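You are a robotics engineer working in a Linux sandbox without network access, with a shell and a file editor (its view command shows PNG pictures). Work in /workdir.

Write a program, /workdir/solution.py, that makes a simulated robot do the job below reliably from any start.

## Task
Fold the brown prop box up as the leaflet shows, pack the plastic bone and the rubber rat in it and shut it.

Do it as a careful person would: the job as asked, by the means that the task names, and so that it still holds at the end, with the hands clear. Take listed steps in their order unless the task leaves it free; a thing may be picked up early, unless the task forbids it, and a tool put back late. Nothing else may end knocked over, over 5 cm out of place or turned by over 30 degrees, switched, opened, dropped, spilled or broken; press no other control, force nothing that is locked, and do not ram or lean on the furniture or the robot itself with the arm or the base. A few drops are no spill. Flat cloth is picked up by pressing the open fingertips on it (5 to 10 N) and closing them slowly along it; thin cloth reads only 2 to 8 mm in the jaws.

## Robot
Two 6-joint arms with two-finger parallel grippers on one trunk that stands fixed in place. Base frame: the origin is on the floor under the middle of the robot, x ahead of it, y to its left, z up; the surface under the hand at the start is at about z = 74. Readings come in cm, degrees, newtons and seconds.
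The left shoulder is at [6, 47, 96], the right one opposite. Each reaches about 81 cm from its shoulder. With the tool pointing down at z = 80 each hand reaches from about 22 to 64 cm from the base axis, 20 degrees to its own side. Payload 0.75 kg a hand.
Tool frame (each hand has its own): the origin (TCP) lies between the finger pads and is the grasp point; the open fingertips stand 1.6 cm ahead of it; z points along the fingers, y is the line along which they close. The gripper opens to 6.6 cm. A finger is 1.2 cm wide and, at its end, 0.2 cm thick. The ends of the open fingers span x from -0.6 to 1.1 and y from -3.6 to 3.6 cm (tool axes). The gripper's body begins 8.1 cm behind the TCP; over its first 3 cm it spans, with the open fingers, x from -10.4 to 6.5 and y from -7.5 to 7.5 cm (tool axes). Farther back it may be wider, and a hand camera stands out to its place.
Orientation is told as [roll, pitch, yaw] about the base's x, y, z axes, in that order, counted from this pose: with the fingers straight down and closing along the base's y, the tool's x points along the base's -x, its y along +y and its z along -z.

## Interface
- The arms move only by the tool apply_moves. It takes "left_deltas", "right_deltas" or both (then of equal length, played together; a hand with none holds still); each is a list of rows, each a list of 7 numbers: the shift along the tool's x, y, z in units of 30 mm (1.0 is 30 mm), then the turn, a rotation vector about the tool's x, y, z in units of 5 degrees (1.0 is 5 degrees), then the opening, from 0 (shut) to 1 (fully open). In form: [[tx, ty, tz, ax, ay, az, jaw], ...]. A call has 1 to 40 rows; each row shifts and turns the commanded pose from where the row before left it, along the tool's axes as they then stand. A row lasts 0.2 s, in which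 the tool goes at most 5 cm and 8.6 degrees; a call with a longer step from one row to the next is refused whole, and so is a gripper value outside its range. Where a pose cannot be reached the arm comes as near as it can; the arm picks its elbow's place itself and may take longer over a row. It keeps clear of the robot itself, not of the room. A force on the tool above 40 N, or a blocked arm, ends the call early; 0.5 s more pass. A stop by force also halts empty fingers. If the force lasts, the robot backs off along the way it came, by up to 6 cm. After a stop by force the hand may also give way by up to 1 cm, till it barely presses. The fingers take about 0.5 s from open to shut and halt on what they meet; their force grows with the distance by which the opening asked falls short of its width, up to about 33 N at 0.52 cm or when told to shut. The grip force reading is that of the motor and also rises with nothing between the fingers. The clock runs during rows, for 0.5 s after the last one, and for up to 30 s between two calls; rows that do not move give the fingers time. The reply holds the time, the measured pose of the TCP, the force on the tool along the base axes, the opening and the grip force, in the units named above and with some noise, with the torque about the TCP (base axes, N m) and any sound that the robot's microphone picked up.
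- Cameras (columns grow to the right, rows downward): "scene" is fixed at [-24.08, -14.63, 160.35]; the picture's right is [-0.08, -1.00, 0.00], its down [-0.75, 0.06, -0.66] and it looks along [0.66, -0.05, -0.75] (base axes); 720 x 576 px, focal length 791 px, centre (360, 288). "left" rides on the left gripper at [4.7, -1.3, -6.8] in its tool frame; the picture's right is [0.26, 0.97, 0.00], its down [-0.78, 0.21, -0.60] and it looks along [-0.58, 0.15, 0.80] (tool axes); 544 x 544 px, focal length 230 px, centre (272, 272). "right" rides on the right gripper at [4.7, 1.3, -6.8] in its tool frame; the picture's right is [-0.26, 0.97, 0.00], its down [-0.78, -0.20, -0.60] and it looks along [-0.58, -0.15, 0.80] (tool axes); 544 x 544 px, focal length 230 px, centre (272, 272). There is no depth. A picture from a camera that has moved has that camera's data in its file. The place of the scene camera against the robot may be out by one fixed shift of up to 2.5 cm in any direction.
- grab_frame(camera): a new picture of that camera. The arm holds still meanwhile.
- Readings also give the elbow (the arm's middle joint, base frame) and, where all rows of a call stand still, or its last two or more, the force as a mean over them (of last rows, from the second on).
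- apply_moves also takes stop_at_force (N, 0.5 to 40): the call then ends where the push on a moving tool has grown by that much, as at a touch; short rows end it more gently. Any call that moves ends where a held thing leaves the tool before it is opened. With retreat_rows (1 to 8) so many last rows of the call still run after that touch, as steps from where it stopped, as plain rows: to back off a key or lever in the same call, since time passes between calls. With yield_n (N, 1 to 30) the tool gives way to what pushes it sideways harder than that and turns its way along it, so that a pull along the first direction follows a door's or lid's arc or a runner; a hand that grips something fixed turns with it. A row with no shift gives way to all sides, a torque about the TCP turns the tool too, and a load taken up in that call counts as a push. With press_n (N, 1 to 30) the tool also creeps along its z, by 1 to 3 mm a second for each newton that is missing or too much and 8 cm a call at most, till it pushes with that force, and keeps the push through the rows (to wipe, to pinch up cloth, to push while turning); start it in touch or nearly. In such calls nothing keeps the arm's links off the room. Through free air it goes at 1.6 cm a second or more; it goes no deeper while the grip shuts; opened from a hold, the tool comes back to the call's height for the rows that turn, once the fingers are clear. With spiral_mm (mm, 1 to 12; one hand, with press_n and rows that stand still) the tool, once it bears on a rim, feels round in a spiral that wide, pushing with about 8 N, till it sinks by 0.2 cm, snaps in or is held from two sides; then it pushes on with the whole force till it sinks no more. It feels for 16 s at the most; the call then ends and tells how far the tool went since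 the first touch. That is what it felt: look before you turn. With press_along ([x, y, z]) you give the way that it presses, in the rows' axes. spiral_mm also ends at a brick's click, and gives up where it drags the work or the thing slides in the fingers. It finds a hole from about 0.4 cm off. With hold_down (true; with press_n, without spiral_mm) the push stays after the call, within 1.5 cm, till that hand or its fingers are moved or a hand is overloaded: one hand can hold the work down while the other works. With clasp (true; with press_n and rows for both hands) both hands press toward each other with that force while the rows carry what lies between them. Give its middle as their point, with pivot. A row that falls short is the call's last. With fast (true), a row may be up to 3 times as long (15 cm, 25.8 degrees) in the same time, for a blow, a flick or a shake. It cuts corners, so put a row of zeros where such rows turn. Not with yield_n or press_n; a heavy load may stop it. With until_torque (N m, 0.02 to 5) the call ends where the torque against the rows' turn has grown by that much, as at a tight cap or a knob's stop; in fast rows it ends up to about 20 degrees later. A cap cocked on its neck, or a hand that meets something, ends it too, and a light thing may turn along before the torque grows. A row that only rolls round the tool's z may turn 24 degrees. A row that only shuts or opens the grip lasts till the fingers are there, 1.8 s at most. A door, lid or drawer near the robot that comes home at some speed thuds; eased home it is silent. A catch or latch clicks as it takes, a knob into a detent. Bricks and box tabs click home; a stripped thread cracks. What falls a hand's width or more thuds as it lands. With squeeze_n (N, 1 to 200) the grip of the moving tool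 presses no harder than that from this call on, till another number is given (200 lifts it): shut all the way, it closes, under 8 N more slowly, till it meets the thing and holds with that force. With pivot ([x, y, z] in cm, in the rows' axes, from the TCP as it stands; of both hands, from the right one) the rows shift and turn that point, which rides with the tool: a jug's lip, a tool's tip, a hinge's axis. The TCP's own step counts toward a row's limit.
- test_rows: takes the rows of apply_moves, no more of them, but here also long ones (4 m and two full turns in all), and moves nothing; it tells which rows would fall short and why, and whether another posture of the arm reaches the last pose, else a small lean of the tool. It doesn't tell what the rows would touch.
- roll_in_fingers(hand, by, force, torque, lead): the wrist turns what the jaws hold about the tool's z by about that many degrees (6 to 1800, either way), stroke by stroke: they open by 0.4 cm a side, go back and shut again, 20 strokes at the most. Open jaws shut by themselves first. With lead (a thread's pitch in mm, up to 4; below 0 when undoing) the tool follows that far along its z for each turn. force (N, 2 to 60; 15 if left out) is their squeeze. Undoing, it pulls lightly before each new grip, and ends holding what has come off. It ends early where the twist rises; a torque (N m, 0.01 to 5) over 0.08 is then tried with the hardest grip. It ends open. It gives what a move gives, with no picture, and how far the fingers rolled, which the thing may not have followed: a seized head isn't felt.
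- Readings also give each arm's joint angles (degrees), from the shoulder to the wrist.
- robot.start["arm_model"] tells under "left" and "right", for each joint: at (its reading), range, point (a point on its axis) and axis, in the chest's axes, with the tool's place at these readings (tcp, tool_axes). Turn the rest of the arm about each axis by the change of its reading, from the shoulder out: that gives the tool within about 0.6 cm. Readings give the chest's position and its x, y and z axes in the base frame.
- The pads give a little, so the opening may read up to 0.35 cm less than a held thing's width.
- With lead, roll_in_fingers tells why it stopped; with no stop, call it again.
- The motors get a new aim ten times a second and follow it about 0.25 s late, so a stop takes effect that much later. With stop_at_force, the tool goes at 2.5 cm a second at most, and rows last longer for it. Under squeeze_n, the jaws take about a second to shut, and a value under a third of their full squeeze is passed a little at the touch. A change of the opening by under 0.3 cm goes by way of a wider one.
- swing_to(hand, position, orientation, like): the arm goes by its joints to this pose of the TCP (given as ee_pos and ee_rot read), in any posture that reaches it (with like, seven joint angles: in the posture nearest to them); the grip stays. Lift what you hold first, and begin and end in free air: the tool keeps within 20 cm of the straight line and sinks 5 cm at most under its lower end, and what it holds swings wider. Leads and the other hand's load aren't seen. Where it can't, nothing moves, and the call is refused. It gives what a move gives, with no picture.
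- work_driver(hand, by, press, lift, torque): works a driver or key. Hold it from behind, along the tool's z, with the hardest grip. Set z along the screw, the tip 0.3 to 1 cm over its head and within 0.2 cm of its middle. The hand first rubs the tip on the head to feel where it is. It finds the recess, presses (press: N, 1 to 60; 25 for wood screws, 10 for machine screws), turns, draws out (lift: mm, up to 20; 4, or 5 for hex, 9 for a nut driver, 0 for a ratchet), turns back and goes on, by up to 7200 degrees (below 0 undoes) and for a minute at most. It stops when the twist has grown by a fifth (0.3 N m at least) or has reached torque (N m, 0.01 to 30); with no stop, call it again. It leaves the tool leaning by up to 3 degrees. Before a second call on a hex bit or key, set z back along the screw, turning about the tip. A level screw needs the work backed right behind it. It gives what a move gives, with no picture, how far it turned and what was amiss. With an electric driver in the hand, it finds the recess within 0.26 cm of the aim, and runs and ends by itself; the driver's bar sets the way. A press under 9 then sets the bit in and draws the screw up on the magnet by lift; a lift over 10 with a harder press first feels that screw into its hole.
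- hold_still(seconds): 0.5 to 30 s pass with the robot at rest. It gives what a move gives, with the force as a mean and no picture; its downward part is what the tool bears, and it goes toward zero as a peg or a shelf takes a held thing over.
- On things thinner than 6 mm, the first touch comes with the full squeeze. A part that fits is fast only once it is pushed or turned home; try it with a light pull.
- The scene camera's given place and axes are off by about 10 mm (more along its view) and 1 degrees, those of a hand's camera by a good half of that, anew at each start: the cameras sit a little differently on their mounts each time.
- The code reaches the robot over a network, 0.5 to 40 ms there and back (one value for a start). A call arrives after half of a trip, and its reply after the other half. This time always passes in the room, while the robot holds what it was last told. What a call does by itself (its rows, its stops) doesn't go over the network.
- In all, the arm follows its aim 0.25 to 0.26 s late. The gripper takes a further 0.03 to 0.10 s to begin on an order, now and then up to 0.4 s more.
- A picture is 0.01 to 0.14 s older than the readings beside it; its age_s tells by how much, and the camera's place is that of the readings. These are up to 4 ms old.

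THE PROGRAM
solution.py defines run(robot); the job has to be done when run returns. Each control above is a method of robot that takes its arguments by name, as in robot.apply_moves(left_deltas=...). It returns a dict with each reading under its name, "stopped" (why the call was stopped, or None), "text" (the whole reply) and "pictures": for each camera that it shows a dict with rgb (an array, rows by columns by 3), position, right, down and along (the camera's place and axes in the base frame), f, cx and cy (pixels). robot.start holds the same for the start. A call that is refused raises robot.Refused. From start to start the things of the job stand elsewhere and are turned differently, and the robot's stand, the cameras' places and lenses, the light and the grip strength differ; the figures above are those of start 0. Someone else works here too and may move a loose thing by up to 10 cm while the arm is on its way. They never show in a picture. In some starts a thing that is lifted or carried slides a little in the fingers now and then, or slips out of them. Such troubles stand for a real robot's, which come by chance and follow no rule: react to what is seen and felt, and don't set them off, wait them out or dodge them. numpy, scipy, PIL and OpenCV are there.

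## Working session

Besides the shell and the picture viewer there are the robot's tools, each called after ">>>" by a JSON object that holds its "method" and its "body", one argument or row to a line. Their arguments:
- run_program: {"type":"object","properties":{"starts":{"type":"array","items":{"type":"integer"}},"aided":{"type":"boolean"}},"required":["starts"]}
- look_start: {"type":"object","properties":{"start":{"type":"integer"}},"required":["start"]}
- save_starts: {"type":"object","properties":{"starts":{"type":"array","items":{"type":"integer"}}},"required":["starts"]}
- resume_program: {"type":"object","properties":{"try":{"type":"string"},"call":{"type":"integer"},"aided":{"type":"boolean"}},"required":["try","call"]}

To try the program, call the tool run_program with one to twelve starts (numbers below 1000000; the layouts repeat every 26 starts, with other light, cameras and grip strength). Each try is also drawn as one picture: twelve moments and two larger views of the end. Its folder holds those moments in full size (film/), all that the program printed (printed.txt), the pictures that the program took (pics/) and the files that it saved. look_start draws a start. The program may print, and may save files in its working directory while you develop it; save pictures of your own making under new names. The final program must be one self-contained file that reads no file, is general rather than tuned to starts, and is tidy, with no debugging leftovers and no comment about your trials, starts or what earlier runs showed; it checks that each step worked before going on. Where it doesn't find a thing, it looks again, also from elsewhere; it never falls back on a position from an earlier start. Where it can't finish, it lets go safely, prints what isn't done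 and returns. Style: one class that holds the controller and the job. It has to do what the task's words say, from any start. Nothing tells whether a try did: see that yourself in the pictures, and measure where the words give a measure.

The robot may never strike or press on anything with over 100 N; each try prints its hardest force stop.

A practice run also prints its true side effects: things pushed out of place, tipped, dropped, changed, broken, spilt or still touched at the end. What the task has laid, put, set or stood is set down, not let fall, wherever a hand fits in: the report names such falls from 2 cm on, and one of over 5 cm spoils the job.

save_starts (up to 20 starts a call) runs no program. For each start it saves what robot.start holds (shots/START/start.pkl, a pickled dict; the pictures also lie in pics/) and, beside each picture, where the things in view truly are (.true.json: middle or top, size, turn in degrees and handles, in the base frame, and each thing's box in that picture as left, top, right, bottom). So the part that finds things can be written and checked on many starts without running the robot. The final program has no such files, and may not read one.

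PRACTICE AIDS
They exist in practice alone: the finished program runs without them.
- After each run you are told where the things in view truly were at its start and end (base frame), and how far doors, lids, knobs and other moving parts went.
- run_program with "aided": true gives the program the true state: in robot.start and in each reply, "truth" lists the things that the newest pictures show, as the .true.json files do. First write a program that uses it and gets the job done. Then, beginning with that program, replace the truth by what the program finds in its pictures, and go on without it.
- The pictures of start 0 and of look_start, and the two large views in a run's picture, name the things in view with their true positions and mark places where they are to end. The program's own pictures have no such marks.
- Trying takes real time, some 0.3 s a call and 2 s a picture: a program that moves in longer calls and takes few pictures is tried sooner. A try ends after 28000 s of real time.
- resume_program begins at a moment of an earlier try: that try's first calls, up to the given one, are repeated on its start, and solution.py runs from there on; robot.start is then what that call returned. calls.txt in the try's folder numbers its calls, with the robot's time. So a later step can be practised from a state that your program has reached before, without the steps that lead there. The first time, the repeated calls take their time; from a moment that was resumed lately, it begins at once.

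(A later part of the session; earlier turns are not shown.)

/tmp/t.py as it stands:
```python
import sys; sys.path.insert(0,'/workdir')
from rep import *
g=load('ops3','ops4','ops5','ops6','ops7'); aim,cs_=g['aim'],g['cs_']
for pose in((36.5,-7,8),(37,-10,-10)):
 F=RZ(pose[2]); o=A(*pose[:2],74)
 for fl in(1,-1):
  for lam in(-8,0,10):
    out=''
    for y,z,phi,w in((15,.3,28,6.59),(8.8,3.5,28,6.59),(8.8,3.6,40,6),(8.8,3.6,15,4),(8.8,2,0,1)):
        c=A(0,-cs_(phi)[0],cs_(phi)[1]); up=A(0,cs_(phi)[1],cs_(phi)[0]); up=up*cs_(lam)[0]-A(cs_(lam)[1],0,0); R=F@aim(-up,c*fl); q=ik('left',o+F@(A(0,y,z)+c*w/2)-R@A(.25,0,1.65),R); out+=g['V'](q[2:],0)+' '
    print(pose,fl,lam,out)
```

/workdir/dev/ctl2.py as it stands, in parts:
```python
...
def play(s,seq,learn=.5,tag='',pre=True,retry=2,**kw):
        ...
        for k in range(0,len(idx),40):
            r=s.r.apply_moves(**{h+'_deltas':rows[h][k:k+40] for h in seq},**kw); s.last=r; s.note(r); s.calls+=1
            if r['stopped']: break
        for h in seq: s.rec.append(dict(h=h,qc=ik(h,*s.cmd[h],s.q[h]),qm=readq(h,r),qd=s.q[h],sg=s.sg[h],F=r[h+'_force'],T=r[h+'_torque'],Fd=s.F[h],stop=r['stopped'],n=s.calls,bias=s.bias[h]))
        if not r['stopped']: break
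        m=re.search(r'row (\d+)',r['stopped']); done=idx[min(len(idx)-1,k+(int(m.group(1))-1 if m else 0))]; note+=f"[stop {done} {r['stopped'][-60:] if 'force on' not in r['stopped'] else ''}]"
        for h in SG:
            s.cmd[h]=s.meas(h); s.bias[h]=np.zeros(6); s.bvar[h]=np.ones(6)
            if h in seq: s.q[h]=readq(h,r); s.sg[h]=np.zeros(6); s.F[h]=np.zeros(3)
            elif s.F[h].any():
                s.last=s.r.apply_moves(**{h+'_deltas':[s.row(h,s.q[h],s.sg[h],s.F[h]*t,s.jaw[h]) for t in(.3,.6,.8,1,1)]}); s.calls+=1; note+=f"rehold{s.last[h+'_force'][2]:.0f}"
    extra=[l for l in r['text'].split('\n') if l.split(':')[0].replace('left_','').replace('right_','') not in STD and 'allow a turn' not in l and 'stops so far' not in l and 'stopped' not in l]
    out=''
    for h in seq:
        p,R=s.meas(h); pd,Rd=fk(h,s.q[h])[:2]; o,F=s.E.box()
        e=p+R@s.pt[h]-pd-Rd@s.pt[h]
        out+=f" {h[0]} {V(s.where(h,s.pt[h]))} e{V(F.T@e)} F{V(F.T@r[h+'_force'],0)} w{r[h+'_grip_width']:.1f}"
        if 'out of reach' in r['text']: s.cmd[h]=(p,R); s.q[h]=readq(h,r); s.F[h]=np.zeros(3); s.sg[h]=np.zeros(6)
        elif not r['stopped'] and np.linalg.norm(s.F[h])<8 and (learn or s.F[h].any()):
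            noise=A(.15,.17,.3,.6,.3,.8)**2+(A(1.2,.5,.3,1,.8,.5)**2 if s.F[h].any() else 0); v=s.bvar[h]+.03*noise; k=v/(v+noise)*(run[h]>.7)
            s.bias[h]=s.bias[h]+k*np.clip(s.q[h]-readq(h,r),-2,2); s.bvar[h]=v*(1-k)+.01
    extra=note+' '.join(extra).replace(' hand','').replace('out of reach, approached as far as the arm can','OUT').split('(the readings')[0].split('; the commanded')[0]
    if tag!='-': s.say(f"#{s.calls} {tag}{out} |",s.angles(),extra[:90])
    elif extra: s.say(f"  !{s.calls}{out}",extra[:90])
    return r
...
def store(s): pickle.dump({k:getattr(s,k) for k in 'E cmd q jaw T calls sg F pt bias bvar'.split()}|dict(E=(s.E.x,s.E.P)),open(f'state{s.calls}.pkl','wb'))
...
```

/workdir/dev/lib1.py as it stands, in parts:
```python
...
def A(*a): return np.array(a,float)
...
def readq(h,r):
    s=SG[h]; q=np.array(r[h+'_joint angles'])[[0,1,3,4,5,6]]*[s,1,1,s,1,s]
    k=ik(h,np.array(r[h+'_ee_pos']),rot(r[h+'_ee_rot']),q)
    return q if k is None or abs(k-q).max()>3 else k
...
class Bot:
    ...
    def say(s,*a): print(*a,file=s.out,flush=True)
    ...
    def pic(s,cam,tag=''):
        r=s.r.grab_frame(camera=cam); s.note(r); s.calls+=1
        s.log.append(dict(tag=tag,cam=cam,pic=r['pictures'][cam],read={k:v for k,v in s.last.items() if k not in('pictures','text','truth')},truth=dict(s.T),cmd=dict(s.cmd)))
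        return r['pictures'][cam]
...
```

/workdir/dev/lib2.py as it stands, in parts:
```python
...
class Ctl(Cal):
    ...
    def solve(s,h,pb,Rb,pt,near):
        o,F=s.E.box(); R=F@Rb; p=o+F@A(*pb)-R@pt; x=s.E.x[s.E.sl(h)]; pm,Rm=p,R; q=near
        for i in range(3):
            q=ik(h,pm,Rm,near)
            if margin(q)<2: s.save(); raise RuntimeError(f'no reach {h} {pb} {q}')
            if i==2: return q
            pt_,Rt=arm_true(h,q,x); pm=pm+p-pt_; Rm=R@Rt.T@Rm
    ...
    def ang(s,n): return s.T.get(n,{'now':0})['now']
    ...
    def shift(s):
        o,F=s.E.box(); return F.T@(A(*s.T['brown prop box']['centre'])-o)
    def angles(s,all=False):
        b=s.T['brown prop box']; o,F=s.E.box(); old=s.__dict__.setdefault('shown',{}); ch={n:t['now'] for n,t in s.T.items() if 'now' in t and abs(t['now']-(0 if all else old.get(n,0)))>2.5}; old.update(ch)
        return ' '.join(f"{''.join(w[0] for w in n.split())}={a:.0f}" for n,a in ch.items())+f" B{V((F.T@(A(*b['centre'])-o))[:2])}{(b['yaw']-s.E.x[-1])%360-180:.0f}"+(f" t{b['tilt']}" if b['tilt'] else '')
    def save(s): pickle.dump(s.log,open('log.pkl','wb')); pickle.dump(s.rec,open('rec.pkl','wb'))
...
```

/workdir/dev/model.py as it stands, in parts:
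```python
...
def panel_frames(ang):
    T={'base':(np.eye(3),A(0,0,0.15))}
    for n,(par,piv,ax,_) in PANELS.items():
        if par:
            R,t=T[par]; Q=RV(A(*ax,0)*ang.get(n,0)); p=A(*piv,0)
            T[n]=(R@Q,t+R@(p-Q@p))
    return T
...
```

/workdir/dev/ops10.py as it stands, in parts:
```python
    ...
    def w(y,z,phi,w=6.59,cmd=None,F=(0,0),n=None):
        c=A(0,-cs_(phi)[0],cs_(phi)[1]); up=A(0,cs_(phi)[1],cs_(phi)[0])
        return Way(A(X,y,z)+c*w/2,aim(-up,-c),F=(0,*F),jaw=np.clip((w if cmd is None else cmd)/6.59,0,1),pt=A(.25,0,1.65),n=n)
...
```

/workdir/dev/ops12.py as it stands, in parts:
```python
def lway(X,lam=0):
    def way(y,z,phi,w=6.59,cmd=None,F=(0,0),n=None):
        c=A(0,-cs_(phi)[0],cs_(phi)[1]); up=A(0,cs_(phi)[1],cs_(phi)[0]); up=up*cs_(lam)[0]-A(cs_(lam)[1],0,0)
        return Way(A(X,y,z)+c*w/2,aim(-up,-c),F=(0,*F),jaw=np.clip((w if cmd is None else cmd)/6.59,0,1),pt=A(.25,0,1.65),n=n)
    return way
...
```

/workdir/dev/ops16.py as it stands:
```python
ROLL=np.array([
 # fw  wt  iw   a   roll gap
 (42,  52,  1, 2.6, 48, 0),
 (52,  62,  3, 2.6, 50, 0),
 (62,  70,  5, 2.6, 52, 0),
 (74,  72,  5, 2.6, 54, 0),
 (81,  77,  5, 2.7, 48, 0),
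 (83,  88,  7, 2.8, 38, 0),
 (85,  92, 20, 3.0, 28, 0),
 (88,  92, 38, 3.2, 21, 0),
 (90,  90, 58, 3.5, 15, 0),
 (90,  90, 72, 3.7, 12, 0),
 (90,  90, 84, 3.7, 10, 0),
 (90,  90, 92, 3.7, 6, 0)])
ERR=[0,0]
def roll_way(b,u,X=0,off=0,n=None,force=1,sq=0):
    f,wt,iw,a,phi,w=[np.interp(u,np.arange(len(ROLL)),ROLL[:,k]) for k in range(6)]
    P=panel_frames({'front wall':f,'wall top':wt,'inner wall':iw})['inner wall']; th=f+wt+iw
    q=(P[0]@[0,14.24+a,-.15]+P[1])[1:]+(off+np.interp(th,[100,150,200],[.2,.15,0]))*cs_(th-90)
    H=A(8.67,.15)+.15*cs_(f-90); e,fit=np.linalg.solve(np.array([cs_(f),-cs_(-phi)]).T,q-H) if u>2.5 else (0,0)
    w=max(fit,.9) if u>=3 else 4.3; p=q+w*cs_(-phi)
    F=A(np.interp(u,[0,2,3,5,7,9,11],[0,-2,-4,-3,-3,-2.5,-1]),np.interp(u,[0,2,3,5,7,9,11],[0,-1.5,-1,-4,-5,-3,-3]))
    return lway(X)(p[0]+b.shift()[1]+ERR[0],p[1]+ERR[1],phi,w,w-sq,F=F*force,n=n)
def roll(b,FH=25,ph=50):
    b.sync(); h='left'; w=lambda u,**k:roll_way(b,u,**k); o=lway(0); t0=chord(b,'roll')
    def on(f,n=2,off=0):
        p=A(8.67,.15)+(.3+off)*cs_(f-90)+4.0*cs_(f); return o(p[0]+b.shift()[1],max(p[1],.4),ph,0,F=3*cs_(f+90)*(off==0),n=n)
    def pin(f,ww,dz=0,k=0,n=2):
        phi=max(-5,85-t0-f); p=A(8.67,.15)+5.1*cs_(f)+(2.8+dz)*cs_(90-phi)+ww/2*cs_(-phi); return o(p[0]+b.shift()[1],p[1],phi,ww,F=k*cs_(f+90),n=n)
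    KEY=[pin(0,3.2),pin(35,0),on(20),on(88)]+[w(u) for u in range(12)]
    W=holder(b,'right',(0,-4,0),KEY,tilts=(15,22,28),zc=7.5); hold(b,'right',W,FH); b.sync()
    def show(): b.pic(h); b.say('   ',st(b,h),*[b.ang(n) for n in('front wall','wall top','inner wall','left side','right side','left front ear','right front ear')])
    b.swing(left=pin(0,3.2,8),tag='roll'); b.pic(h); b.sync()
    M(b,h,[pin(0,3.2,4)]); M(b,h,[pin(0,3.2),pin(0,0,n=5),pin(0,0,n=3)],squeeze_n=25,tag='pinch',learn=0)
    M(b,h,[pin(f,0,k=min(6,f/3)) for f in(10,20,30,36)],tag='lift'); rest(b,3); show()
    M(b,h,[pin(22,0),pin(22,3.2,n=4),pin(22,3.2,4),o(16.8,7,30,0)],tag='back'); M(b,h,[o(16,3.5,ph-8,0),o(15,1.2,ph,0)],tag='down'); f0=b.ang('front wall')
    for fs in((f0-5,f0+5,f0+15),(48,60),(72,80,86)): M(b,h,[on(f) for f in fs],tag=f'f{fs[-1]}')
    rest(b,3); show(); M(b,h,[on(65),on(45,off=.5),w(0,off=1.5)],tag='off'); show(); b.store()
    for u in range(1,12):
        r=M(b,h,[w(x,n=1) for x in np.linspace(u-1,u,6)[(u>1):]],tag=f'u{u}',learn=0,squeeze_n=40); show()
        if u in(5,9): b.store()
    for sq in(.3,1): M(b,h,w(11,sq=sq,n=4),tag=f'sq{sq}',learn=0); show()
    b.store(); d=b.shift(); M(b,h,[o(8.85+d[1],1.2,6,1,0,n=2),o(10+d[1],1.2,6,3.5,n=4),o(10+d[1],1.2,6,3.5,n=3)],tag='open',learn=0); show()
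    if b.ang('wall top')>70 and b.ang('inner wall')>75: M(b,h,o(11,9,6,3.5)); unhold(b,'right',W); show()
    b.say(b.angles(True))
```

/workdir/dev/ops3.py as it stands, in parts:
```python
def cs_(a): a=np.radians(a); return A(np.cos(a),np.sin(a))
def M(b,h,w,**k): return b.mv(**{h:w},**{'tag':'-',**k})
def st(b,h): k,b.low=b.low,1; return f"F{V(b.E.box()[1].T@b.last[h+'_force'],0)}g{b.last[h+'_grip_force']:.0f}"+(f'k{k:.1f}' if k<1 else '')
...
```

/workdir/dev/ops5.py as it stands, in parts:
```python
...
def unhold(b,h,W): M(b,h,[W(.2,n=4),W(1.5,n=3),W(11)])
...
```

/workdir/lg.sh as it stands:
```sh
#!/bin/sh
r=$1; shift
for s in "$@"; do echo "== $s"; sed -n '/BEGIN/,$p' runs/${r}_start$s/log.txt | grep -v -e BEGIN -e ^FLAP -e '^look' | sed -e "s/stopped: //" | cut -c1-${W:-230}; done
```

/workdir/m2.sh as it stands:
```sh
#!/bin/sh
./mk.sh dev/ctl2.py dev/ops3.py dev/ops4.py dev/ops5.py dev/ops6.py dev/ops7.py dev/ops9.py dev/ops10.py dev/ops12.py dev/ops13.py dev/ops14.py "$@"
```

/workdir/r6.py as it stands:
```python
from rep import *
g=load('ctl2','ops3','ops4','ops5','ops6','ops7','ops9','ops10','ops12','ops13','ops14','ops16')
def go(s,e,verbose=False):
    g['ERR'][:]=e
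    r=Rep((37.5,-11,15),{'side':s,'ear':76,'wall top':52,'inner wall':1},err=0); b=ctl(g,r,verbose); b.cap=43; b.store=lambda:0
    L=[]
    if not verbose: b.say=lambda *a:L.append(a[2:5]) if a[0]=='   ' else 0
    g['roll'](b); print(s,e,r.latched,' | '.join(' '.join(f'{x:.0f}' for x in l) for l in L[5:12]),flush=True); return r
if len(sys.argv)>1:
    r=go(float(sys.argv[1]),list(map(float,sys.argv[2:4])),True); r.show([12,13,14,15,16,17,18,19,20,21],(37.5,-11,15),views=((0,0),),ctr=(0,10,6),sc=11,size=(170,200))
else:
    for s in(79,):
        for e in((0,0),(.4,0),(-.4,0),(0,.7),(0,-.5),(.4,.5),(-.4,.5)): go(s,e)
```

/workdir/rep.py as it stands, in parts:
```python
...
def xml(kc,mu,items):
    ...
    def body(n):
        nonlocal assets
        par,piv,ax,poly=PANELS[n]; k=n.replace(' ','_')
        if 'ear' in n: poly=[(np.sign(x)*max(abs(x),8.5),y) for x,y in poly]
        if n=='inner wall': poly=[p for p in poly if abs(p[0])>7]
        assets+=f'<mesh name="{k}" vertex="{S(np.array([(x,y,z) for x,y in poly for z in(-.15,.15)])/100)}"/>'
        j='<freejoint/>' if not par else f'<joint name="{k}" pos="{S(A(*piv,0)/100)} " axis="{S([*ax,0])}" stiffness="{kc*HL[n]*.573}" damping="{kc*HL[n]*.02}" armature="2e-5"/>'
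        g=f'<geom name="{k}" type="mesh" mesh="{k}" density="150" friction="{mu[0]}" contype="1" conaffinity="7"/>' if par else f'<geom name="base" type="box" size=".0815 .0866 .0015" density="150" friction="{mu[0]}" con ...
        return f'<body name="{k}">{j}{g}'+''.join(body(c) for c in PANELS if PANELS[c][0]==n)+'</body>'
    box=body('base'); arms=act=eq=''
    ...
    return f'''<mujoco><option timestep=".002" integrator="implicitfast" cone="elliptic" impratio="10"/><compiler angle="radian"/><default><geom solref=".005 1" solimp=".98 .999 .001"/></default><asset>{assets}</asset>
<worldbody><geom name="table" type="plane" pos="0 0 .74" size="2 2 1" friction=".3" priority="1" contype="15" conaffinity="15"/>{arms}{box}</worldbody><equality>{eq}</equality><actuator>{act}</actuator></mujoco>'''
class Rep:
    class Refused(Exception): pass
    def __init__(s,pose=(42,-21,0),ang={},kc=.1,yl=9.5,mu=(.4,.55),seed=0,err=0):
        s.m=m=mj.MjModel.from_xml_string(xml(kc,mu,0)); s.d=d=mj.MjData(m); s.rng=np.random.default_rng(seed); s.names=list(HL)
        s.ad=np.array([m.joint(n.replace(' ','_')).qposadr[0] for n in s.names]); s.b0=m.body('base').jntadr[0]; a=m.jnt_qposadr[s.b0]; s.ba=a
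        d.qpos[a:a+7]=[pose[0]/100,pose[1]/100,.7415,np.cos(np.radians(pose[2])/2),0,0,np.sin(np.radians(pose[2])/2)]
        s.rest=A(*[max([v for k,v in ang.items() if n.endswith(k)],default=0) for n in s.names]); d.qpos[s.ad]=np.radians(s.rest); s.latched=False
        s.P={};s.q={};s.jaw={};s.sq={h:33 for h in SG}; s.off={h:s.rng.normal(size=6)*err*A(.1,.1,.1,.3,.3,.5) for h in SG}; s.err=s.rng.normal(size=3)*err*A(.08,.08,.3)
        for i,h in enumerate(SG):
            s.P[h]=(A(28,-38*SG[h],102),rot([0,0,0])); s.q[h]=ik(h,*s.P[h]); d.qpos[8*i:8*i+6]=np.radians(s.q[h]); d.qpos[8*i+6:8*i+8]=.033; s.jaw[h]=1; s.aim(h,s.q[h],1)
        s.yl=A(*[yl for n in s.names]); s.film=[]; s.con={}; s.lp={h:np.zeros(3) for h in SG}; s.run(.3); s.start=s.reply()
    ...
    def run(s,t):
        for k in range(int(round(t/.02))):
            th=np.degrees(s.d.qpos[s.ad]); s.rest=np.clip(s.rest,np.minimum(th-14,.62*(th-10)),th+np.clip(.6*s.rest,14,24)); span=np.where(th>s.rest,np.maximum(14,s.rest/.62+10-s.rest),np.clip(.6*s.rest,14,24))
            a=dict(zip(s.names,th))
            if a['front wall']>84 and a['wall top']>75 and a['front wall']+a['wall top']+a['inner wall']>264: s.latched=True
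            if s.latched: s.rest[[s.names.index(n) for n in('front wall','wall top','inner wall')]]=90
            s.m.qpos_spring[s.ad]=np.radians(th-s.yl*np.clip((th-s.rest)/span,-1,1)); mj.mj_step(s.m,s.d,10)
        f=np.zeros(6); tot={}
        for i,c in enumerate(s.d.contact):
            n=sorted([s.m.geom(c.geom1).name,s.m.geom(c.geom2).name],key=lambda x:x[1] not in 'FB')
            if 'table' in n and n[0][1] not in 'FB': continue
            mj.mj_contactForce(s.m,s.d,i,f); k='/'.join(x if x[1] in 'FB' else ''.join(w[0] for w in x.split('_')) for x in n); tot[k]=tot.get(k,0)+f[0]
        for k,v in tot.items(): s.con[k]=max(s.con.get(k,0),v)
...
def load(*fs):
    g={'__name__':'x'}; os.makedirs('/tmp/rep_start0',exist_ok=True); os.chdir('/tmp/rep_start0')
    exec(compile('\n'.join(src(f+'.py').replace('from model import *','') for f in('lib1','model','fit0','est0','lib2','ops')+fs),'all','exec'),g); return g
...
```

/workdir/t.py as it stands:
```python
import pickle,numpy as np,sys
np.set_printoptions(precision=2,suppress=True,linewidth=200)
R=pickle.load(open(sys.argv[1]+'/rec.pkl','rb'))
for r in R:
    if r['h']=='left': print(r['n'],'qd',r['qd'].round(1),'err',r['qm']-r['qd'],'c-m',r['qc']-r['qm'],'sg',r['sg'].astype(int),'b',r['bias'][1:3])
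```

```bash
cd /workdir && python t.py runs/045_start15 | sed -e 's/qd \[[^]]*\]//' | tail -14; ls runs/045_start15/*.pkl; sed -n '349,356p' runs/045_start15/calls.txt | cut -c1-250; python - <<'E'
import pickle,numpy as np
np.set_printoptions(precision=2,suppress=True,linewidth=200)
for r in pickle.load(open('/workdir/runs/045_start15/rec.pkl','rb')):
    if r['stop']: print(r['n'],r['stop'])
E
```

```text
341  err [-0.2   0.03  0.06 -0.28 -0.11  0.2 ] c-m [-0.39  0.91 -0.15 -0.85  0.31  1.01] sg [-1  1 -1 -1  1  1] b [0.13 0.39]
343  err [-0.57 -0.2   0.24 -1.75 -0.11  1.3 ] c-m [-0.29  0.97 -0.5   0.53  0.51 -0.15] sg [-1  1 -1 -1  1  1] b [0.13 0.38]
345  err [-0.54 -0.09  0.02 -0.27 -0.43  0.08] c-m [-0.25  1.09 -0.21 -0.3   0.12  0.52] sg [-1  1 -1  1 -1 -1] b [0.16 0.32]
347  err [-0.3  -0.06 -0.07 -0.18  0.27 -0.03] c-m [-0.35  1.25  0.01 -0.29  0.03  0.62] sg [-1  1 -1  1  1 -1] b [0.16 0.31]
349  err [-0.29 -0.07  0.09 -0.86 -0.23  0.77] c-m [-0.33  1.3  -0.1   0.36  0.41 -0.19] sg [-1  1 -1  1  1 -1] b [0.18 0.33]
351  err [-0.17 -0.   -0.17 -0.56  0.51  0.27] c-m [-0.4   1.28  0.16  0.16 -0.37  0.17] sg [-1  1 -1  1  1 -1] b [0.19 0.31]
353  err [-0.25 -0.04 -0.17 -0.16  0.38 -0.01] c-m [-0.05 -0.22  0.25  0.2  -0.83 -0.18] sg [ 1  0  0  1 -1 -1] b [0. 0.]
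355  err [-0.25 -0.99  0.4  -0.27  0.05 -0.13] c-m [-0.31  1.91 -0.77  0.26 -0.04 -0.07] sg [-1  1 -1  1  1 -1] b [0. 0.]
357  err [-0.28 -0.64 -0.42  0.06  0.74 -0.07] c-m [-0.14  2.19 -0.34  0.03 -0.79 -0.06] sg [-1  1 -1  1  1 -1] b [ 0.78 -0.34]
359  err [-0.15 -0.78 -0.   -0.54 -0.3   0.11] c-m [ 0.15  2.66 -0.51  0.67  0.06 -0.21] sg [ 1  1 -1  1  1 -1] b [ 1.07 -0.14]
361  err [-0.25 -0.73 -0.14 -0.51 -0.73 -0.27] c-m [ 0.05  2.9  -0.33  0.82  0.67  0.15] sg [-1  1 -1  1  1 -1] b [ 1.34 -0.14]
363  err [-0.3  -0.67 -0.33 -0.27 -0.36 -0.42] c-m [0.41 3.04 0.7  0.71 0.49 0.71] sg [1 1 1 1 1 1] b [ 1.55 -0.1 ]
365  err [-0.27 -0.73 -0.23 -0.28 -0.4  -0.4 ] c-m [0.38 3.28 0.6  0.71 0.61 0.69] sg [1 1 1 1 1 1] b [ 1.73 -0.1 ]
367  err [-0.07  0.58 -0.68  0.36  0.41  0.03] c-m [ 0.33  1.6   0.13  0.15 -0.09  0.27] sg [ 1  1 -1  1  1  1] b [ 1.73 -0.1 ]
runs/045_start15/log.pkl
runs/045_start15/rec.pkl
runs/045_start15/state338.pkl
runs/045_start15/state348.pkl
runs/045_start15/state358.pkl
runs/045_start15/state366.pkl
runs/045_start15/state369.pkl
349 1051.9 s apply_moves
350 1051.9 s grab_frame
351 1054.1 s apply_moves
352 1055.6 s apply_moves
353 1056.6 s apply_moves
354 1056.6 s grab_frame
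355 1058.6 s apply_moves
356 1058.6 s grab_frame
351 stopped in row 6 (left hand): the held thing left the tool; the commanded pose is now the measured one
```

```bash
cd /workdir && ls runs/045_start15/pics | tail -8; python - <<'E'
import cv2,glob,numpy as np
f=sorted(glob.glob('/workdir/runs/045_start15/pics/*left.png'))
cv2.imwrite('/workdir/v/a.png',np.hstack([cv2.imread(x) for x in (f[-9],f[-4])]))
E
```

```text
421_left.json
421_left.png
423_left.json
423_left.png
425_left.json
425_left.png
426_scene.json
426_scene.png
```

View /workdir/v/a.png

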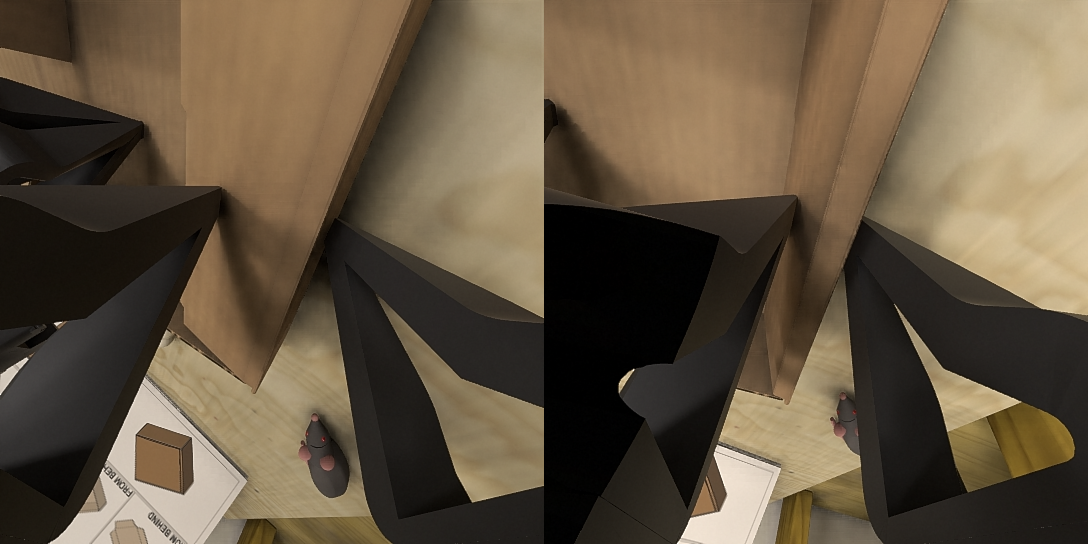

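```bash
cd /workdir && python - <<'E'
s=open('dev/ctl2.py').read()
s=s.replace("if h in seq: s.q[h]=readq(h,r); s.sg[h]","if h in seq: s.bias[h]=np.clip(1.25*(seq[h][done][0]-(seq[h][done-1][0] if done else m0[h])),-FR,FR); s.q[h]=readq(h,r); s.sg[h]")
s=s.replace("np.linalg.norm(s.F[h])<8 and (learn or s.F[h].any())","np.linalg.norm(s.F[h])<8 and r[h+'_grip_force']<8+30*(r[h+'_grip_width']<.1) and (learn or s.F[h].any())")
open('dev/ctl2.py','w').write(s)
s=open('dev/ops16.py').read()
a=s.index(' (85,  92, 20'); b=s.index('ERR=')
s=s[:a]+""" (85,  93, 14, 3.1, 28, 0),
 (89,  96, 30, 3.6, 19, 0),
 (90,  97, 46, 4.0, 12, 0),
 (90,  97, 59, 4.25, 7, 0),
 (90,  80, 86, 4.1, 5, 0),
 (90,  75, 105, 3.9, 4, 0)])
"""+s[b:]
s=s.replace("np.interp(u,[0,2,3,5,7,9,11],[0,-1.5,-1,-4,-5,-3,-3])","np.interp(u,[0,2,3,5,7,9,10],[0,-1.5,-1,-4,-4,-1,4])")
s=s.replace("    for u in range(1,12):","    roll2(b,W,1)\ndef roll2(b,W,u0):\n    h='left'; w=lambda u,**k:roll_way(b,u,**k); o=lway(0)\n    def show(): b.pic(h); b.say('   ',st(b,h),*[b.ang(n) for n in('front wall','wall top','inner wall','left side','right side','left front ear','right front ear')])\n    for u in range(u0,12):")
s=s.replace("    for sq in(.3,1): M(b,h,w(11,sq=sq,n=4),tag=f'sq{sq}',learn=0); show()","    for sq,fo in((.3,1),(1,1),(.2,-2),(.2,-3)): M(b,h,w(11,sq=sq,n=4,force=fo),tag=f'sq{sq}',learn=0); show()")
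s=s.replace("unhold(b,'right',W); show()","b.store(); show()")
open('dev/ops16.py','w').write(s)
E
cat > dev/e26.py <<'E'
def run(robot):
    b=Ctl(robot); b.load('/workdir/runs/045_start15/state348.pkl'); b.say('BEGIN'); b.cap=43
    try:
        roll2(b,None,6)
    except RuntimeError as e: b.say(e)
    b.pic('scene'); b.store(); b.save()
E
./m2.sh dev/ops16.py dev/e26.py
```

```text
(no output)
```

>>> {"method": "resume_program", "body": {
  "try": "045_start15",
  "call": 348,
  "aided": true
}}

```text
start 15: the program ran to its end; ended at 1072 s after 23 calls; force stops 0; side effects: prop box is still touched; prop box inner is still touched; picture: runs/046_start15/film.png
truly, at the start (base frame, cm): brown prop box middle [40.5, -20.6, 74.1], turned 171.0 degrees; plastic bone middle [35.2, 7.5, 75.2], turned -18.0 degrees; brown prop box inside top [40.4, -20.7, 74.3], turned 171.0 degrees; rubber rat middle [54.8, 8.9, 75.3], turned -136.0 degrees; brown prop box right side middle [30.0, -18.8, 74.1], turned to 0.0 degrees (shut 90.0, open 0.0); brown prop box right front ear middle [31.8, -7.7, 74.1], turned to -0.0 degrees (shut 90.0, open 0.0); brown prop box front wall middle [42.3, -9.6, 74.1], turned to -0.0 degrees (shut 90.0, open 0.0); brown prop box wall top middle [42.7, -6.8, 74.1], turned to -0.0 degrees (shut 90.0, open 0.0); brown prop box right back ear middle [28.2, -29.8, 74.1], turned to 0.0 degrees (shut 90.0, open 0.0); brown prop box inner wall middle [43.2, -4.1, 74.1], turned to 0.0 degrees (shut 90.0, open 0.0); brown prop box back wall middle [38.6, -31.5, 74.1], turned to -0.0 degrees (shut 90.0, open 0.0); brown prop box left side middle [50.9, -22.3, 74.1], turned to 0.0 degrees (shut 90.0, open 0.0);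 brown prop box left front ear middle [52.8, -11.2, 74.1], turned to -0.0 degrees (shut 90.0, open 0.0); brown prop box left back ear middle [49.1, -33.2, 74.1], turned to 0.0 degrees (shut 90.0, open 0.0); brown prop box right lid wing middle [27.4, -40.8, 74.1], turned to 0.0 degrees (shut 90.0, open 0.0); brown prop box lid middle [36.9, -42.0, 74.1], turned to 0.0 degrees (shut 90.0, open 0.0)
truly, at the end (base frame, cm): brown prop box middle [38.4, -10.2, 74.1], turned -168.0 degrees; plastic bone middle [54.9, -14.5, 75.2], turned -91.0 degrees; brown prop box inside top [38.4, -10.3, 74.3], turned -168.0 degrees; rubber rat middle [54.8, 8.9, 75.3], turned -136.0 degrees; brown prop box front wall middle [36.6, -1.6, 76.6], turned to 87.3 degrees (shut 90.0, open 0.0); brown prop box wall top middle [36.6, -1.8, 79.1], turned to 78.3 degrees (shut 90.0, open 0.0); brown prop box inner wall middle [37.0, -3.4, 77.2], turned to 71.7 degrees (shut 90.0, open 0.0); brown prop box back wall middle [40.7, -21.1, 74.2], turned to 0.3 degrees (shut 90.0, open 0.0); brown prop box left back ear middle [45.6, -17.8, 76.6], turned to 77.7 degrees (shut 90.0, open 0.0); brown prop box right back ear middle [34.9, -20.1, 76.6], turned to 76.6 degrees (shut 90.0, open 0.0); brown prop box left side middle [46.4, -8.5, 76.6], turned to 90.0 degrees (shut 90.0, open 0.0); brown prop box right side middle [30.4, -11.8, 76.6], turned to 90.4 degrees (shut 90.0, open 0.0); brown prop box lid middle [42.8, -31.4, 74.2], turned to -0.3 degrees (shut 90.0, open 0.0); brown prop box left lid wing middle [52.3, -29.8, 74.2], turned to 0.2 degrees (shut 90.0, open 0.0); brown prop box right lid wing middle [33.5, -33.7, 74.2], turned to 0.3 degrees (shut 90.0, open 0.0); brown prop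 box lid flap middle [44.9, -41.4, 74.2], turned to 0.2 degrees (shut 90.0, open 0.0)
truly, parts that move: brown prop box right side turns from 90 (shut) to 0 (open) degrees: 0 at the start, 0 to 91.4 on the way, 90.4 at the end; brown prop box right front ear turns from 90 (shut) to 0 (open) degrees: -0 at the start, -0 to 101.4 on the way, 89.5 at the end; brown prop box front wall turns from 90 (shut) to 0 (open) degrees: -0 at the start, -0 to 90.5 on the way, 87.3 at the end; brown prop box wall top turns from 90 (shut) to 0 (open) degrees: -0 at the start, -0 to 98.5 on the way, 78.3 at the end; brown prop box right back ear turns from 90 (shut) to 0 (open) degrees: 0 at the start, 0 to 76.7 on the way, 76.6 at the end; brown prop box inner wall turns from 90 (shut) to 0 (open) degrees: 0 at the start, -0.1 to 73.4 on the way, 71.7 at the end; brown prop box back wall turns from 90 (shut) to 0 (open) degrees: -0 at the start, -0 to 0.3 on the way, 0.3 at the end; brown prop box left side turns from 90 (shut) to 0 (open) degrees: 0 at the start, 0 to 91.6 on the way, 90 at the end
```

```bash
cd /workdir && W=170 ./lg.sh 046 15
```

```text
== 15
#349 u6 l (-0.4,7.0,3.7) e(-0.4,-0.2,0.1) F(-6,15,8) w4.3 | rs=90 rfe=101 fw=88 wt=89 rbe=77 iw=8 ls=90 lfe=74 lbe=78 B(0.0,0.0)1 
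    F(-6,15,8)g1 88.1 89.2 7.5 89.9 89.7 74.5 101.4
#351 u7 l (-0.3,6.7,2.9) e(-0.3,-0.3,0.5) F(-4,15,12) w4.1 | rfe=91 iw=21 B(0.0,0.0)1 
    F(-4,15,12)g3 90.5 91.1 21.2 91.6 91.4 74.5 91.0
#353 u8 l (-0.2,7.0,2.1) e(-0.2,-0.2,0.6) F(-8,25,12) w3.5 | wt=98 iw=33 B(0.0,0.0)1 
    F(-8,25,12)g3 90.5 98.5 33.3 90.3 90.8 74.5 90.0
#355 u9 l (-0.1,7.3,1.8) e(-0.1,-0.2,0.8) F(-8,24,14) w2.8 | iw=47 B(0.0,0.0)1 
    F(-8,24,14)g6 90.5 98.5 46.9 90.3 90.8 74.5 90.0
#357 u10 l (-0.1,7.6,1.6) e(-0.1,-0.3,0.5) F(-11,30,6) w2.2 | iw=58 B(0.0,0.0)1 
    F(-11,30,6)g12 90.5 97.9 58.5 90.3 90.8 74.5 90.0
#359 u11 l (-0.1,7.7,1.7) e(-0.1,-0.6,0.4) F(9,-26,-11) w2.0 | iw=63 B(0.0,0.0)1 
    F(9,-26,-11)g27 88.7 96.4 63.0 90.2 90.7 74.5 89.6
#361 sq0.3 l (-0.1,7.8,1.7) e(-0.1,-0.5,0.4) F(10,-33,-12) w2.0 | wt=96 B(0.0,0.1)1 
    F(10,-33,-12)g27 88.7 95.6 64.1 90.2 90.7 74.5 89.6
#363 sq1 l (-0.1,7.9,1.7) e(-0.1,-0.6,0.4) F(9,-31,-10) w1.9 |  B(0.0,0.1)1 
    F(9,-31,-10)g26 88.7 94.8 65.1 90.2 90.7 74.5 89.6
#365 sq0.2 l (-0.2,8.1,1.7) e(-0.2,-0.3,0.4) F(2,-16,0) w1.9 | wt=93 iw=68 B(0.0,0.4)1 
    F(2,-16,0)g33 88.8 92.9 67.9 90.2 90.7 74.5 89.6
#367 sq0.2 l (-0.2,8.2,1.7) e(-0.2,-0.5,0.4) F(8,-32,3) w1.8 | wt=89 iw=73 B(0.0,0.4)1 
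    F(8,-32,3)g31 88.7 89.2 73.4 90.2 90.7 74.5 89.6
#369 open l (-0.1,8.4,1.9) e(-0.1,-0.3,0.5) F(3,-10,-5) w3.5 | wt=78 B(0.0,0.4)1 
    F(3,-10,-5)g1 87.3 78.3 71.7 90.0 90.4 74.5 89.5
rs=90 rfe=90 fw=87 wt=78 rbe=77 iw=72 ls=90 lfe=74 lbe=78 B(0.0,0.4)1
```

```bash
cd /workdir && python - <<'E'
s=open('rep.py').read()
s=s.replace("""        return f'<body name="{k}">{j}{g}'""","""        if n=='inner wall': g+=''.join(f'<geom name="tab_{i}" type="box" pos="{x} .188 0" size=".016 .0042 .0015" mass=".0001" friction="{mu[2]}" contype="16" conaffinity="0"/>' for i,x in enumerate((-.045,.045)))
        if n=='base': g+=f'<geom name="floor" type="box" pos="0 .04 -.003" size=".08 .0382 .0045" mass=".0001" friction="{mu[2]}" contype="0" conaffinity="16"/>'
        if n=='wall top': j=j.replace('/>',' range="-1 1.71" limited="true" solreflimit=".005 1"/>')
        return f'<body name="{k}">{j}{g}'""")
s=s.replace('mu=(.4,.55)','mu=(.3,.55,.3)').replace("""contype="15" conaffinity="15"/>{arms}""","""contype="15" conaffinity="15"/>{arms}""")
s=s.replace("a['wall top']>75 and a['front wall']+a['wall top']+a['inner wall']>264","a['wall top']>80 and a['front wall']+a['wall top']+a['inner wall']>266")
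open('rep.py','w').write(s)
s=open('dev/ops16.py').read()
a=s.index('ROLL='); b=s.index('def roll(b')
s='''ROLL=np.array([
 # fw  wt  iw   a   roll lam  Fy  Fz
 (42,  52,  1, 2.6, 48, 0, 0, 0),
 (52,  62,  3, 2.6, 50, 0, -1, -1),
 (62,  70,  5, 2.6, 52, 0, -2, -1.5),
 (74,  72,  5, 2.6, 54, 0, -4, -1),
 (81,  77,  5, 2.7, 48, 0, -4, -2.5),
 (83,  88,  7, 2.8, 38, 0, -3, -4),
 (85,  93, 14, 3.1, 27, 4, -3, -5),
 (89,  96, 30, 3.6, 16, 10, -3, -6),
 (90,  97, 46, 4.1, 6, 17, -3, -6),
 (90,  97, 59, 4.45, -3, 23, -2, -4),
 (90,  80, 86, 4.5, -6, 25, 0, 0),
 (90,  75, 105, 4.5, -5, 25, 0, 0)])
ERR=[0,0]
def roll_way(b,u,X=0,off=0,n=None,Fz=None,sq=0):
    f,wt,iw,a,phi,lam,fy,fz=[np.interp(u,np.arange(len(ROLL)),ROLL[:,k]) for k in range(8)]
    P=panel_frames({'front wall':f,'wall top':wt,'inner wall':iw})['inner wall']; th=f+wt+iw
    q=(P[0]@[0,14.24+a,-.15]+P[1])[1:]+(off+np.interp(th,[100,150,200],[.2,.15,0]))*cs_(th-90)+[0,.6*cs_(lam)[1]]
    H=A(8.67,.15)+.15*cs_(f-90); w=4.3
    if u>=3: C=H+4.9*cs_(f)-q; w=max(np.linalg.solve(np.array([cs_(f),-cs_(-phi)]).T,q-H)[1],C@cs_(-phi)-.07*C@cs_(90-phi),.9)
    p=q+w*cs_(-phi)
    return lway(X,lam)(p[0]+b.shift()[1]+ERR[0],p[1]+ERR[1],phi,w,max(0,w-sq),F=(fy,fz if Fz is None else Fz),n=n)
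'''+s[b:]
a=s.index("    for sq,fo in")
s=s[:a]+'''    for sq,fz in((.6,0),(1,4),(1,-6),(.1,-10)): M(b,h,w(11,sq=sq,n=4,Fz=fz),tag=f'sq{sq}',learn=0); show()
    b.store(); d=b.shift(); o=lway(0,25); M(b,h,[o(9+d[1],1.2,0,1.3,0,n=2),o(9.6+d[1],1.2,0,2.6,n=4),o(9.6+d[1],1.2,0,2.6,n=3)],tag='open',learn=0); show()
    if b.ang('wall top')>70 and b.ang('inner wall')>80: M(b,h,[o(10,3,5,3),o(11,9,10,3.5)]); b.store(); show()
    b.say(b.angles(True))
'''
s=s.replace("(0,-4,0),KEY","(0,-5,0),KEY")
open('dev/ops16.py','w').write(s)
E
sed -i 's/L\[5:12\]/L[10:17]/; s/\[12,13,14,15,16,17,18,19,20,21\]/[16,17,18,19,20,21,22,23,24,25]/' r6.py; python r6.py 79 0 0 | cut -c1-200 | grep -v '^   ' | tail -16
```

```text
#24 u3 l (-0.2,8.3,5.3) e(-0.2,-0.2,0.2) F(-7,20,17) w4.2 | lfe=86 rfe=86 fw=78 wt=63 B(0.0,-0.1)0  {lF-1/iw:2 rF1/b:31 rF-1/b:2 lF1/fw:3}
#26 u4 l (-0.2,7.6,4.7) e(-0.2,-0.1,0.1) F(-7,24,15) w4.5 | ls=83 rs=83 lfe=94 rfe=94 fw=83 wt=70 iw=7 B(0.0,-0.1)0  {lF1/fw:3 lF-1/iw:2 rF1/b:31 rF-1/b:2 lfe/iw:1 rfe/iw:1}
#28 u5 l (-0.2,7.3,4.1) e(-0.2,-0.1,0.0) F(-8,24,14) w4.3 | ls=88 rs=88 lfe=90 rfe=90 wt=83 iw=10 B(0.0,-0.1)0  {lF1/fw:2 lF-1/iw:4 rF1/b:31 rF-1/b:2 lfe/iw:1 rfe/iw:1}
#30 u6 l (-0.2,7.0,3.7) e(-0.2,-0.1,0.0) F(-7,27,14) w4.2 | fw=88 wt=89 iw=13 B(0.0,-0.1)0  {lF-1/iw:4 rF1/b:31 rF-1/b:2 lfe/wt:6 lfe/iw:1 rfe/wt:5 rfe/iw:1 lF1/fw:2}
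#32 u7 l (-0.1,6.9,2.5) e(-0.1,0.0,-0.1) F(-6,31,14) w4.0 | iw=36 B(0.0,-0.1)0  {lF1/fw:4 lF-1/iw:5 rF1/b:31 rF-1/b:2 lfe/wt:7 rfe/wt:8 lFmax:39}
#34 u8 l (-0.1,7.0,1.6) e(-0.1,0.0,-0.2) F(-6,39,14) w3.5 | iw=54 B(0.0,-0.1)0  {lF1/fw:5 lF-1/iw:4 rF1/b:31 rF-1/b:2 lfe/wt:6 lfe/iw:1 rfe/wt:6 rfe/iw:1 lFmax:44}
#41 u9 l (-0.3,7.3,0.5) e(0.0,0.0,0.0) F(-1,8,7) w3.1 | wt=85 iw=67 B(-0.1,0.0)0 [stop 0 F stop row 1]rehold6[stop 1 F stop row 4]rehold38[stop 2 F stop row 4]rehold6F sto {lF1/fw:17 lF-1/iw:7 rF1/b:4
#48 u10 l (-0.3,7.6,0.6) e(0.0,0.0,0.0) F(-3,19,7) w2.3 | iw=77 B(-0.1,-0.1)0 [stop 4 F stop row 0]rehold38[stop 4 F stop row 0]rehold6[stop 4 F stop row 0]rehold38F st {lF1/fw:19 lF-1/b:15 lF-1/iw:6 
#52 u11 l (-0.1,8.2,1.0) e(-0.1,-0.1,0.0) F(3,-27,-6) w1.1 | wt=70 iw=107 B(0.0,-0.1)0 t1 [stop 5 F stop row 0]rehold6 {lF1/fw:24 lF-1/b:12 lF-1/iw:17 rF1/b:41 rF-1/b:7 f/t0:11 f/t1:11 lfe/wt:3 rfe/wt
#54 sq0.6 l (-0.1,8.3,1.0) e(-0.1,0.0,0.0) F(-4,35,7) w0.8 | fw=91 wt=79 iw=102 B(0.0,-0.1)0 t1  {lF1/fw:28 lF-1/iw:25 rF1/b:16 f/t0:5 f/t1:5 lfe/fw:7 lfe/wt:4 rfe/fw:7 rfe/wt:4 lfe/iw:11 rfe/iw:11 lF
#56 sq1 l (-0.1,8.3,1.1) e(-0.1,0.0,0.1) F(-4,32,3) w0.8 | wt=84 iw=98 B(0.0,-0.1)0 t2 sound: click {lF1/fw:36 lF-1/b:4 lF-1/iw:34 rF1/b:17 lfe/fw:10 lfe/wt:5 lfe/iw:16 rfe/fw:13 rfe/wt:4 rfe/iw:17}
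#58 sq1 l (-0.2,8.2,0.9) e(-0.2,-0.1,-0.1) F(-4,38,13) w0.8 | wt=87 iw=94 B(0.0,-0.1)1 t1  {lF1/fw:37 lF-1/iw:38 rF1/b:16 lfe/fw:12 lfe/wt:7 lfe/iw:19 rfe/fw:12 rfe/wt:7 rfe/iw:19 lF-1/b:7}
#65 sq0.1 l (-0.3,8.3,0.6) e(0.0,0.0,0.0) F(-2,20,8) w1.0 |  B(-0.1,-0.1)1 [stop 2 F stop row 3]rehold38[stop 3 F stop row 0]rehold6[stop 3 F stop row 0]rehold38F st {lF1/fw:36 lF-1/b:8 lF-1/iw:34 rF1
#69 open l (0.1,7.9,2.0) e(0.1,-0.3,0.8) F(-5,39,10) w2.6 |  B(0.0,-0.2)1 [stop 0 F stop row 2]rehold5 {lF1/fw:34 lF-1/iw:37 rF1/b:40 rF-1/b:8 lfe/fw:8 lfe/wt:9 lfe/iw:18 rfe/fw:8 rfe/wt:8 rfe/iw:18 l
ls=90 rs=90 lfe=90 rfe=90 lbe=76 rbe=76 fw=90 wt=88 iw=92 B(0.0,-0.2)1 {}
79.0 [0.0, 0.0] True 
```

View /workdir/v/a.png

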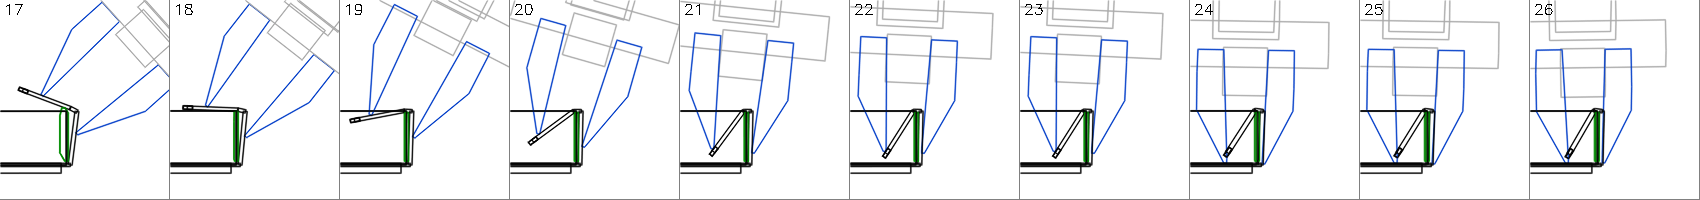

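```bash
cd /workdir && python - <<'E'
s=open('dev/ops16.py').read()
a=s.index(' (85,  93'); b=s.index('ERR=')
s=s[:a]+""" (85,  93, 14, 3.1, 28, 0, -3, -5),
 (89,  96, 30, 3.3, 19, 0, -3, -6),
 (90,  97, 46, 4.0, 12, 0, -3, -5)])
"""+s[b:]
a=s.index('def roll2')
s=s[:a].replace("range(12)]","range(9)]+[o(8.8,.2,5,3.3)]")+'''def roll2(b,W,u0):
    h='left'; w=lambda u,**k:roll_way(b,u,**k); o_=lway(0); o=lambda y,z,*a,**k:o_(y+b.shift()[1]+ERR[0],z+ERR[1],*a,**k)
    def show(): b.pic(h); b.say('   ',st(b,h),*[b.ang(n) for n in('front wall','wall top','inner wall','left side','right side','left front ear','right front ear')])
    for u in range(u0,9):
        r=M(b,h,[w(x,n=1) for x in np.linspace(u-1,u,6)[(u>1):]],tag=f'u{u}',learn=0,squeeze_n=40); show()
        if u in(5,8): b.store()
    M(b,h,[o(8.85,.1,6,3.3,F=(-2,-5),n=5),o(8.85,0,6,3.3,F=(-2,-7),n=3)],tag='down',learn=0); show()
    for ww,cmd,fz in((2.4,2.4,-4),(1.7,1.6,-3),(1.1,.8,0),(1,0,0),(1,0,-5)): M(b,h,o(8.85,.1,5,ww,cmd,F=(0,fz),n=5),tag=f'w{cmd}',learn=0); show()
    b.store(); M(b,h,[o(9,.6,5,1.3,0,n=2),o(9.6,.8,5,2.6,n=4),o(9.6,.8,5,2.6,n=3)],tag='open',learn=0); show()
    if b.ang('wall top')>70 and b.ang('inner wall')>80: M(b,h,[o(10,3,8,3),o(11,9,12,3.5)]); b.store(); show()
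    b.say(b.angles(True))
'''
open('dev/ops16.py','w').write(s)
E
sed -i 's/(37.5,-11,15)/(38,-10,13)/g' r6.py; python r6.py 79 0 0 | cut -c1-200 | grep -v '^   ' | tail -11; ./m2.sh dev/ops16.py dev/e26.py
```

```text
#32 u7 l (-0.1,7.0,2.6) e(-0.1,0.0,0.0) F(-9,28,15) w3.8 | iw=36 B(0.0,-0.1)0  {lF1/fw:5 lF-1/iw:5 rF1/b:17 rF-1/b:17 lfe/wt:6 rfe/wt:6 lFmax:38}
#34 u8 l (0.0,7.1,1.5) e(0.0,0.0,0.0) F(-11,34,14) w3.5 | iw=52 B(0.0,-0.1)0  {lF1/fw:5 lF-1/iw:5 rF1/b:17 rF-1/b:18 lfe/wt:8 lfe/iw:1 rfe/wt:11 rfe/iw:1 lFmax:42}
#38 down l (-0.1,7.0,0.2) e(-0.1,-0.1,0.0) F(-1,4,7) w3.4 | wt=86 iw=62 B(0.0,-0.1)0 [stop 5 F stop row 6]rehold6 {lF1/fw:10 lF-1/iw:6 rF1/b:27 rF-1/b:28 lfe/fw:1 lfe/wt:10 lfe/iw:4 rfe/fw:1 rfe/wt:10
#40 w2.4 l (-0.1,7.5,0.2) e(-0.1,-0.1,0.0) F(13,-39,-7) w2.5 | iw=74 B(0.0,-0.1)0  {lF1/t:11 lF1/fw:12 lF-1/iw:5 rF1/b:5 rF-1/b:5 lfe/wt:1 lfe/iw:4 rfe/wt:1 rfe/iw:4 lFmax:42 lF-1/b:12}
#42 w1.6 l (-0.1,7.9,0.2) e(-0.1,0.0,0.0) F(12,-38,-6) w1.8 | wt=78 iw=92 B(0.0,0.0)0  {lF1/fw:14 lF-1/b:8 lF-1/iw:10 rF1/b:2 rF-1/b:2 lfe/wt:2 lfe/iw:4 rfe/wt:2 rfe/iw:4 lFmax:44 f/t0:5 f/t1:5}
#44 w0.8 l (-0.1,8.3,0.3) e(-0.1,0.0,0.1) F(12,-36,-9) w1.0 | wt=71 iw=107 B(-0.1,0.0)-0  {lF1/fw:16 lF-1/b:10 lF-1/iw:20 rF1/b:2 rF-1/b:2 f/t0:7 f/t1:7 lfe/fw:1 lfe/wt:1 lfe/iw:9 rfe/fw:1 rfe/wt:1 rf
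#46 w0 l (-0.1,8.6,0.3) e(-0.1,0.3,0.1) F(11,-32,-7) w0.8 |  B(-0.1,0.2)-1 t1  {lF1/fw:34 lF-1/b:35 lF-1/iw:67 rF1/b:9 rF-1/b:11 f/t0:8 f/t1:8 lfe/fw:2 lfe/wt:2 lfe/iw:34 rfe/fw:2 rfe/wt:2 rfe/iw:34 l
#48 w0 l (-0.1,8.8,0.3) e(-0.1,0.2,0.1) F(10,-29,-2) w0.8 |  B(-0.1,0.4)-0 t1  {lF1/fw:34 lF-1/b:16 lF-1/wt:23 lF-1/iw:5 rF1/b:2 rF-1/b:6 lfe/fw:1 lfe/wt:2 lfe/iw:15 rfe/fw:1 rfe/wt:2 rfe/iw:15 lFmax:
#50 open l (0.0,8.8,1.0) e(0.0,0.0,0.1) F(1,-3,-10) w2.6 | iw=87 B(0.0,1.2)0  {lF1/fw:33 lF-1/b:16 lF-1/wt:28 lF-1/iw:17 rF1/b:3 rF-1/b:8 lfe/fw:1 lfe/iw:18 rfe/fw:1 rfe/iw:18 lFmax:40 lfe/wt:2 rfe/wt
ls=82 rs=82 lfe=80 rfe=80 lbe=76 rbe=76 fw=49 wt=50 iw=60 B(0.0,1.4)-0 {}
79.0 [0.0, 0.0] False 
```

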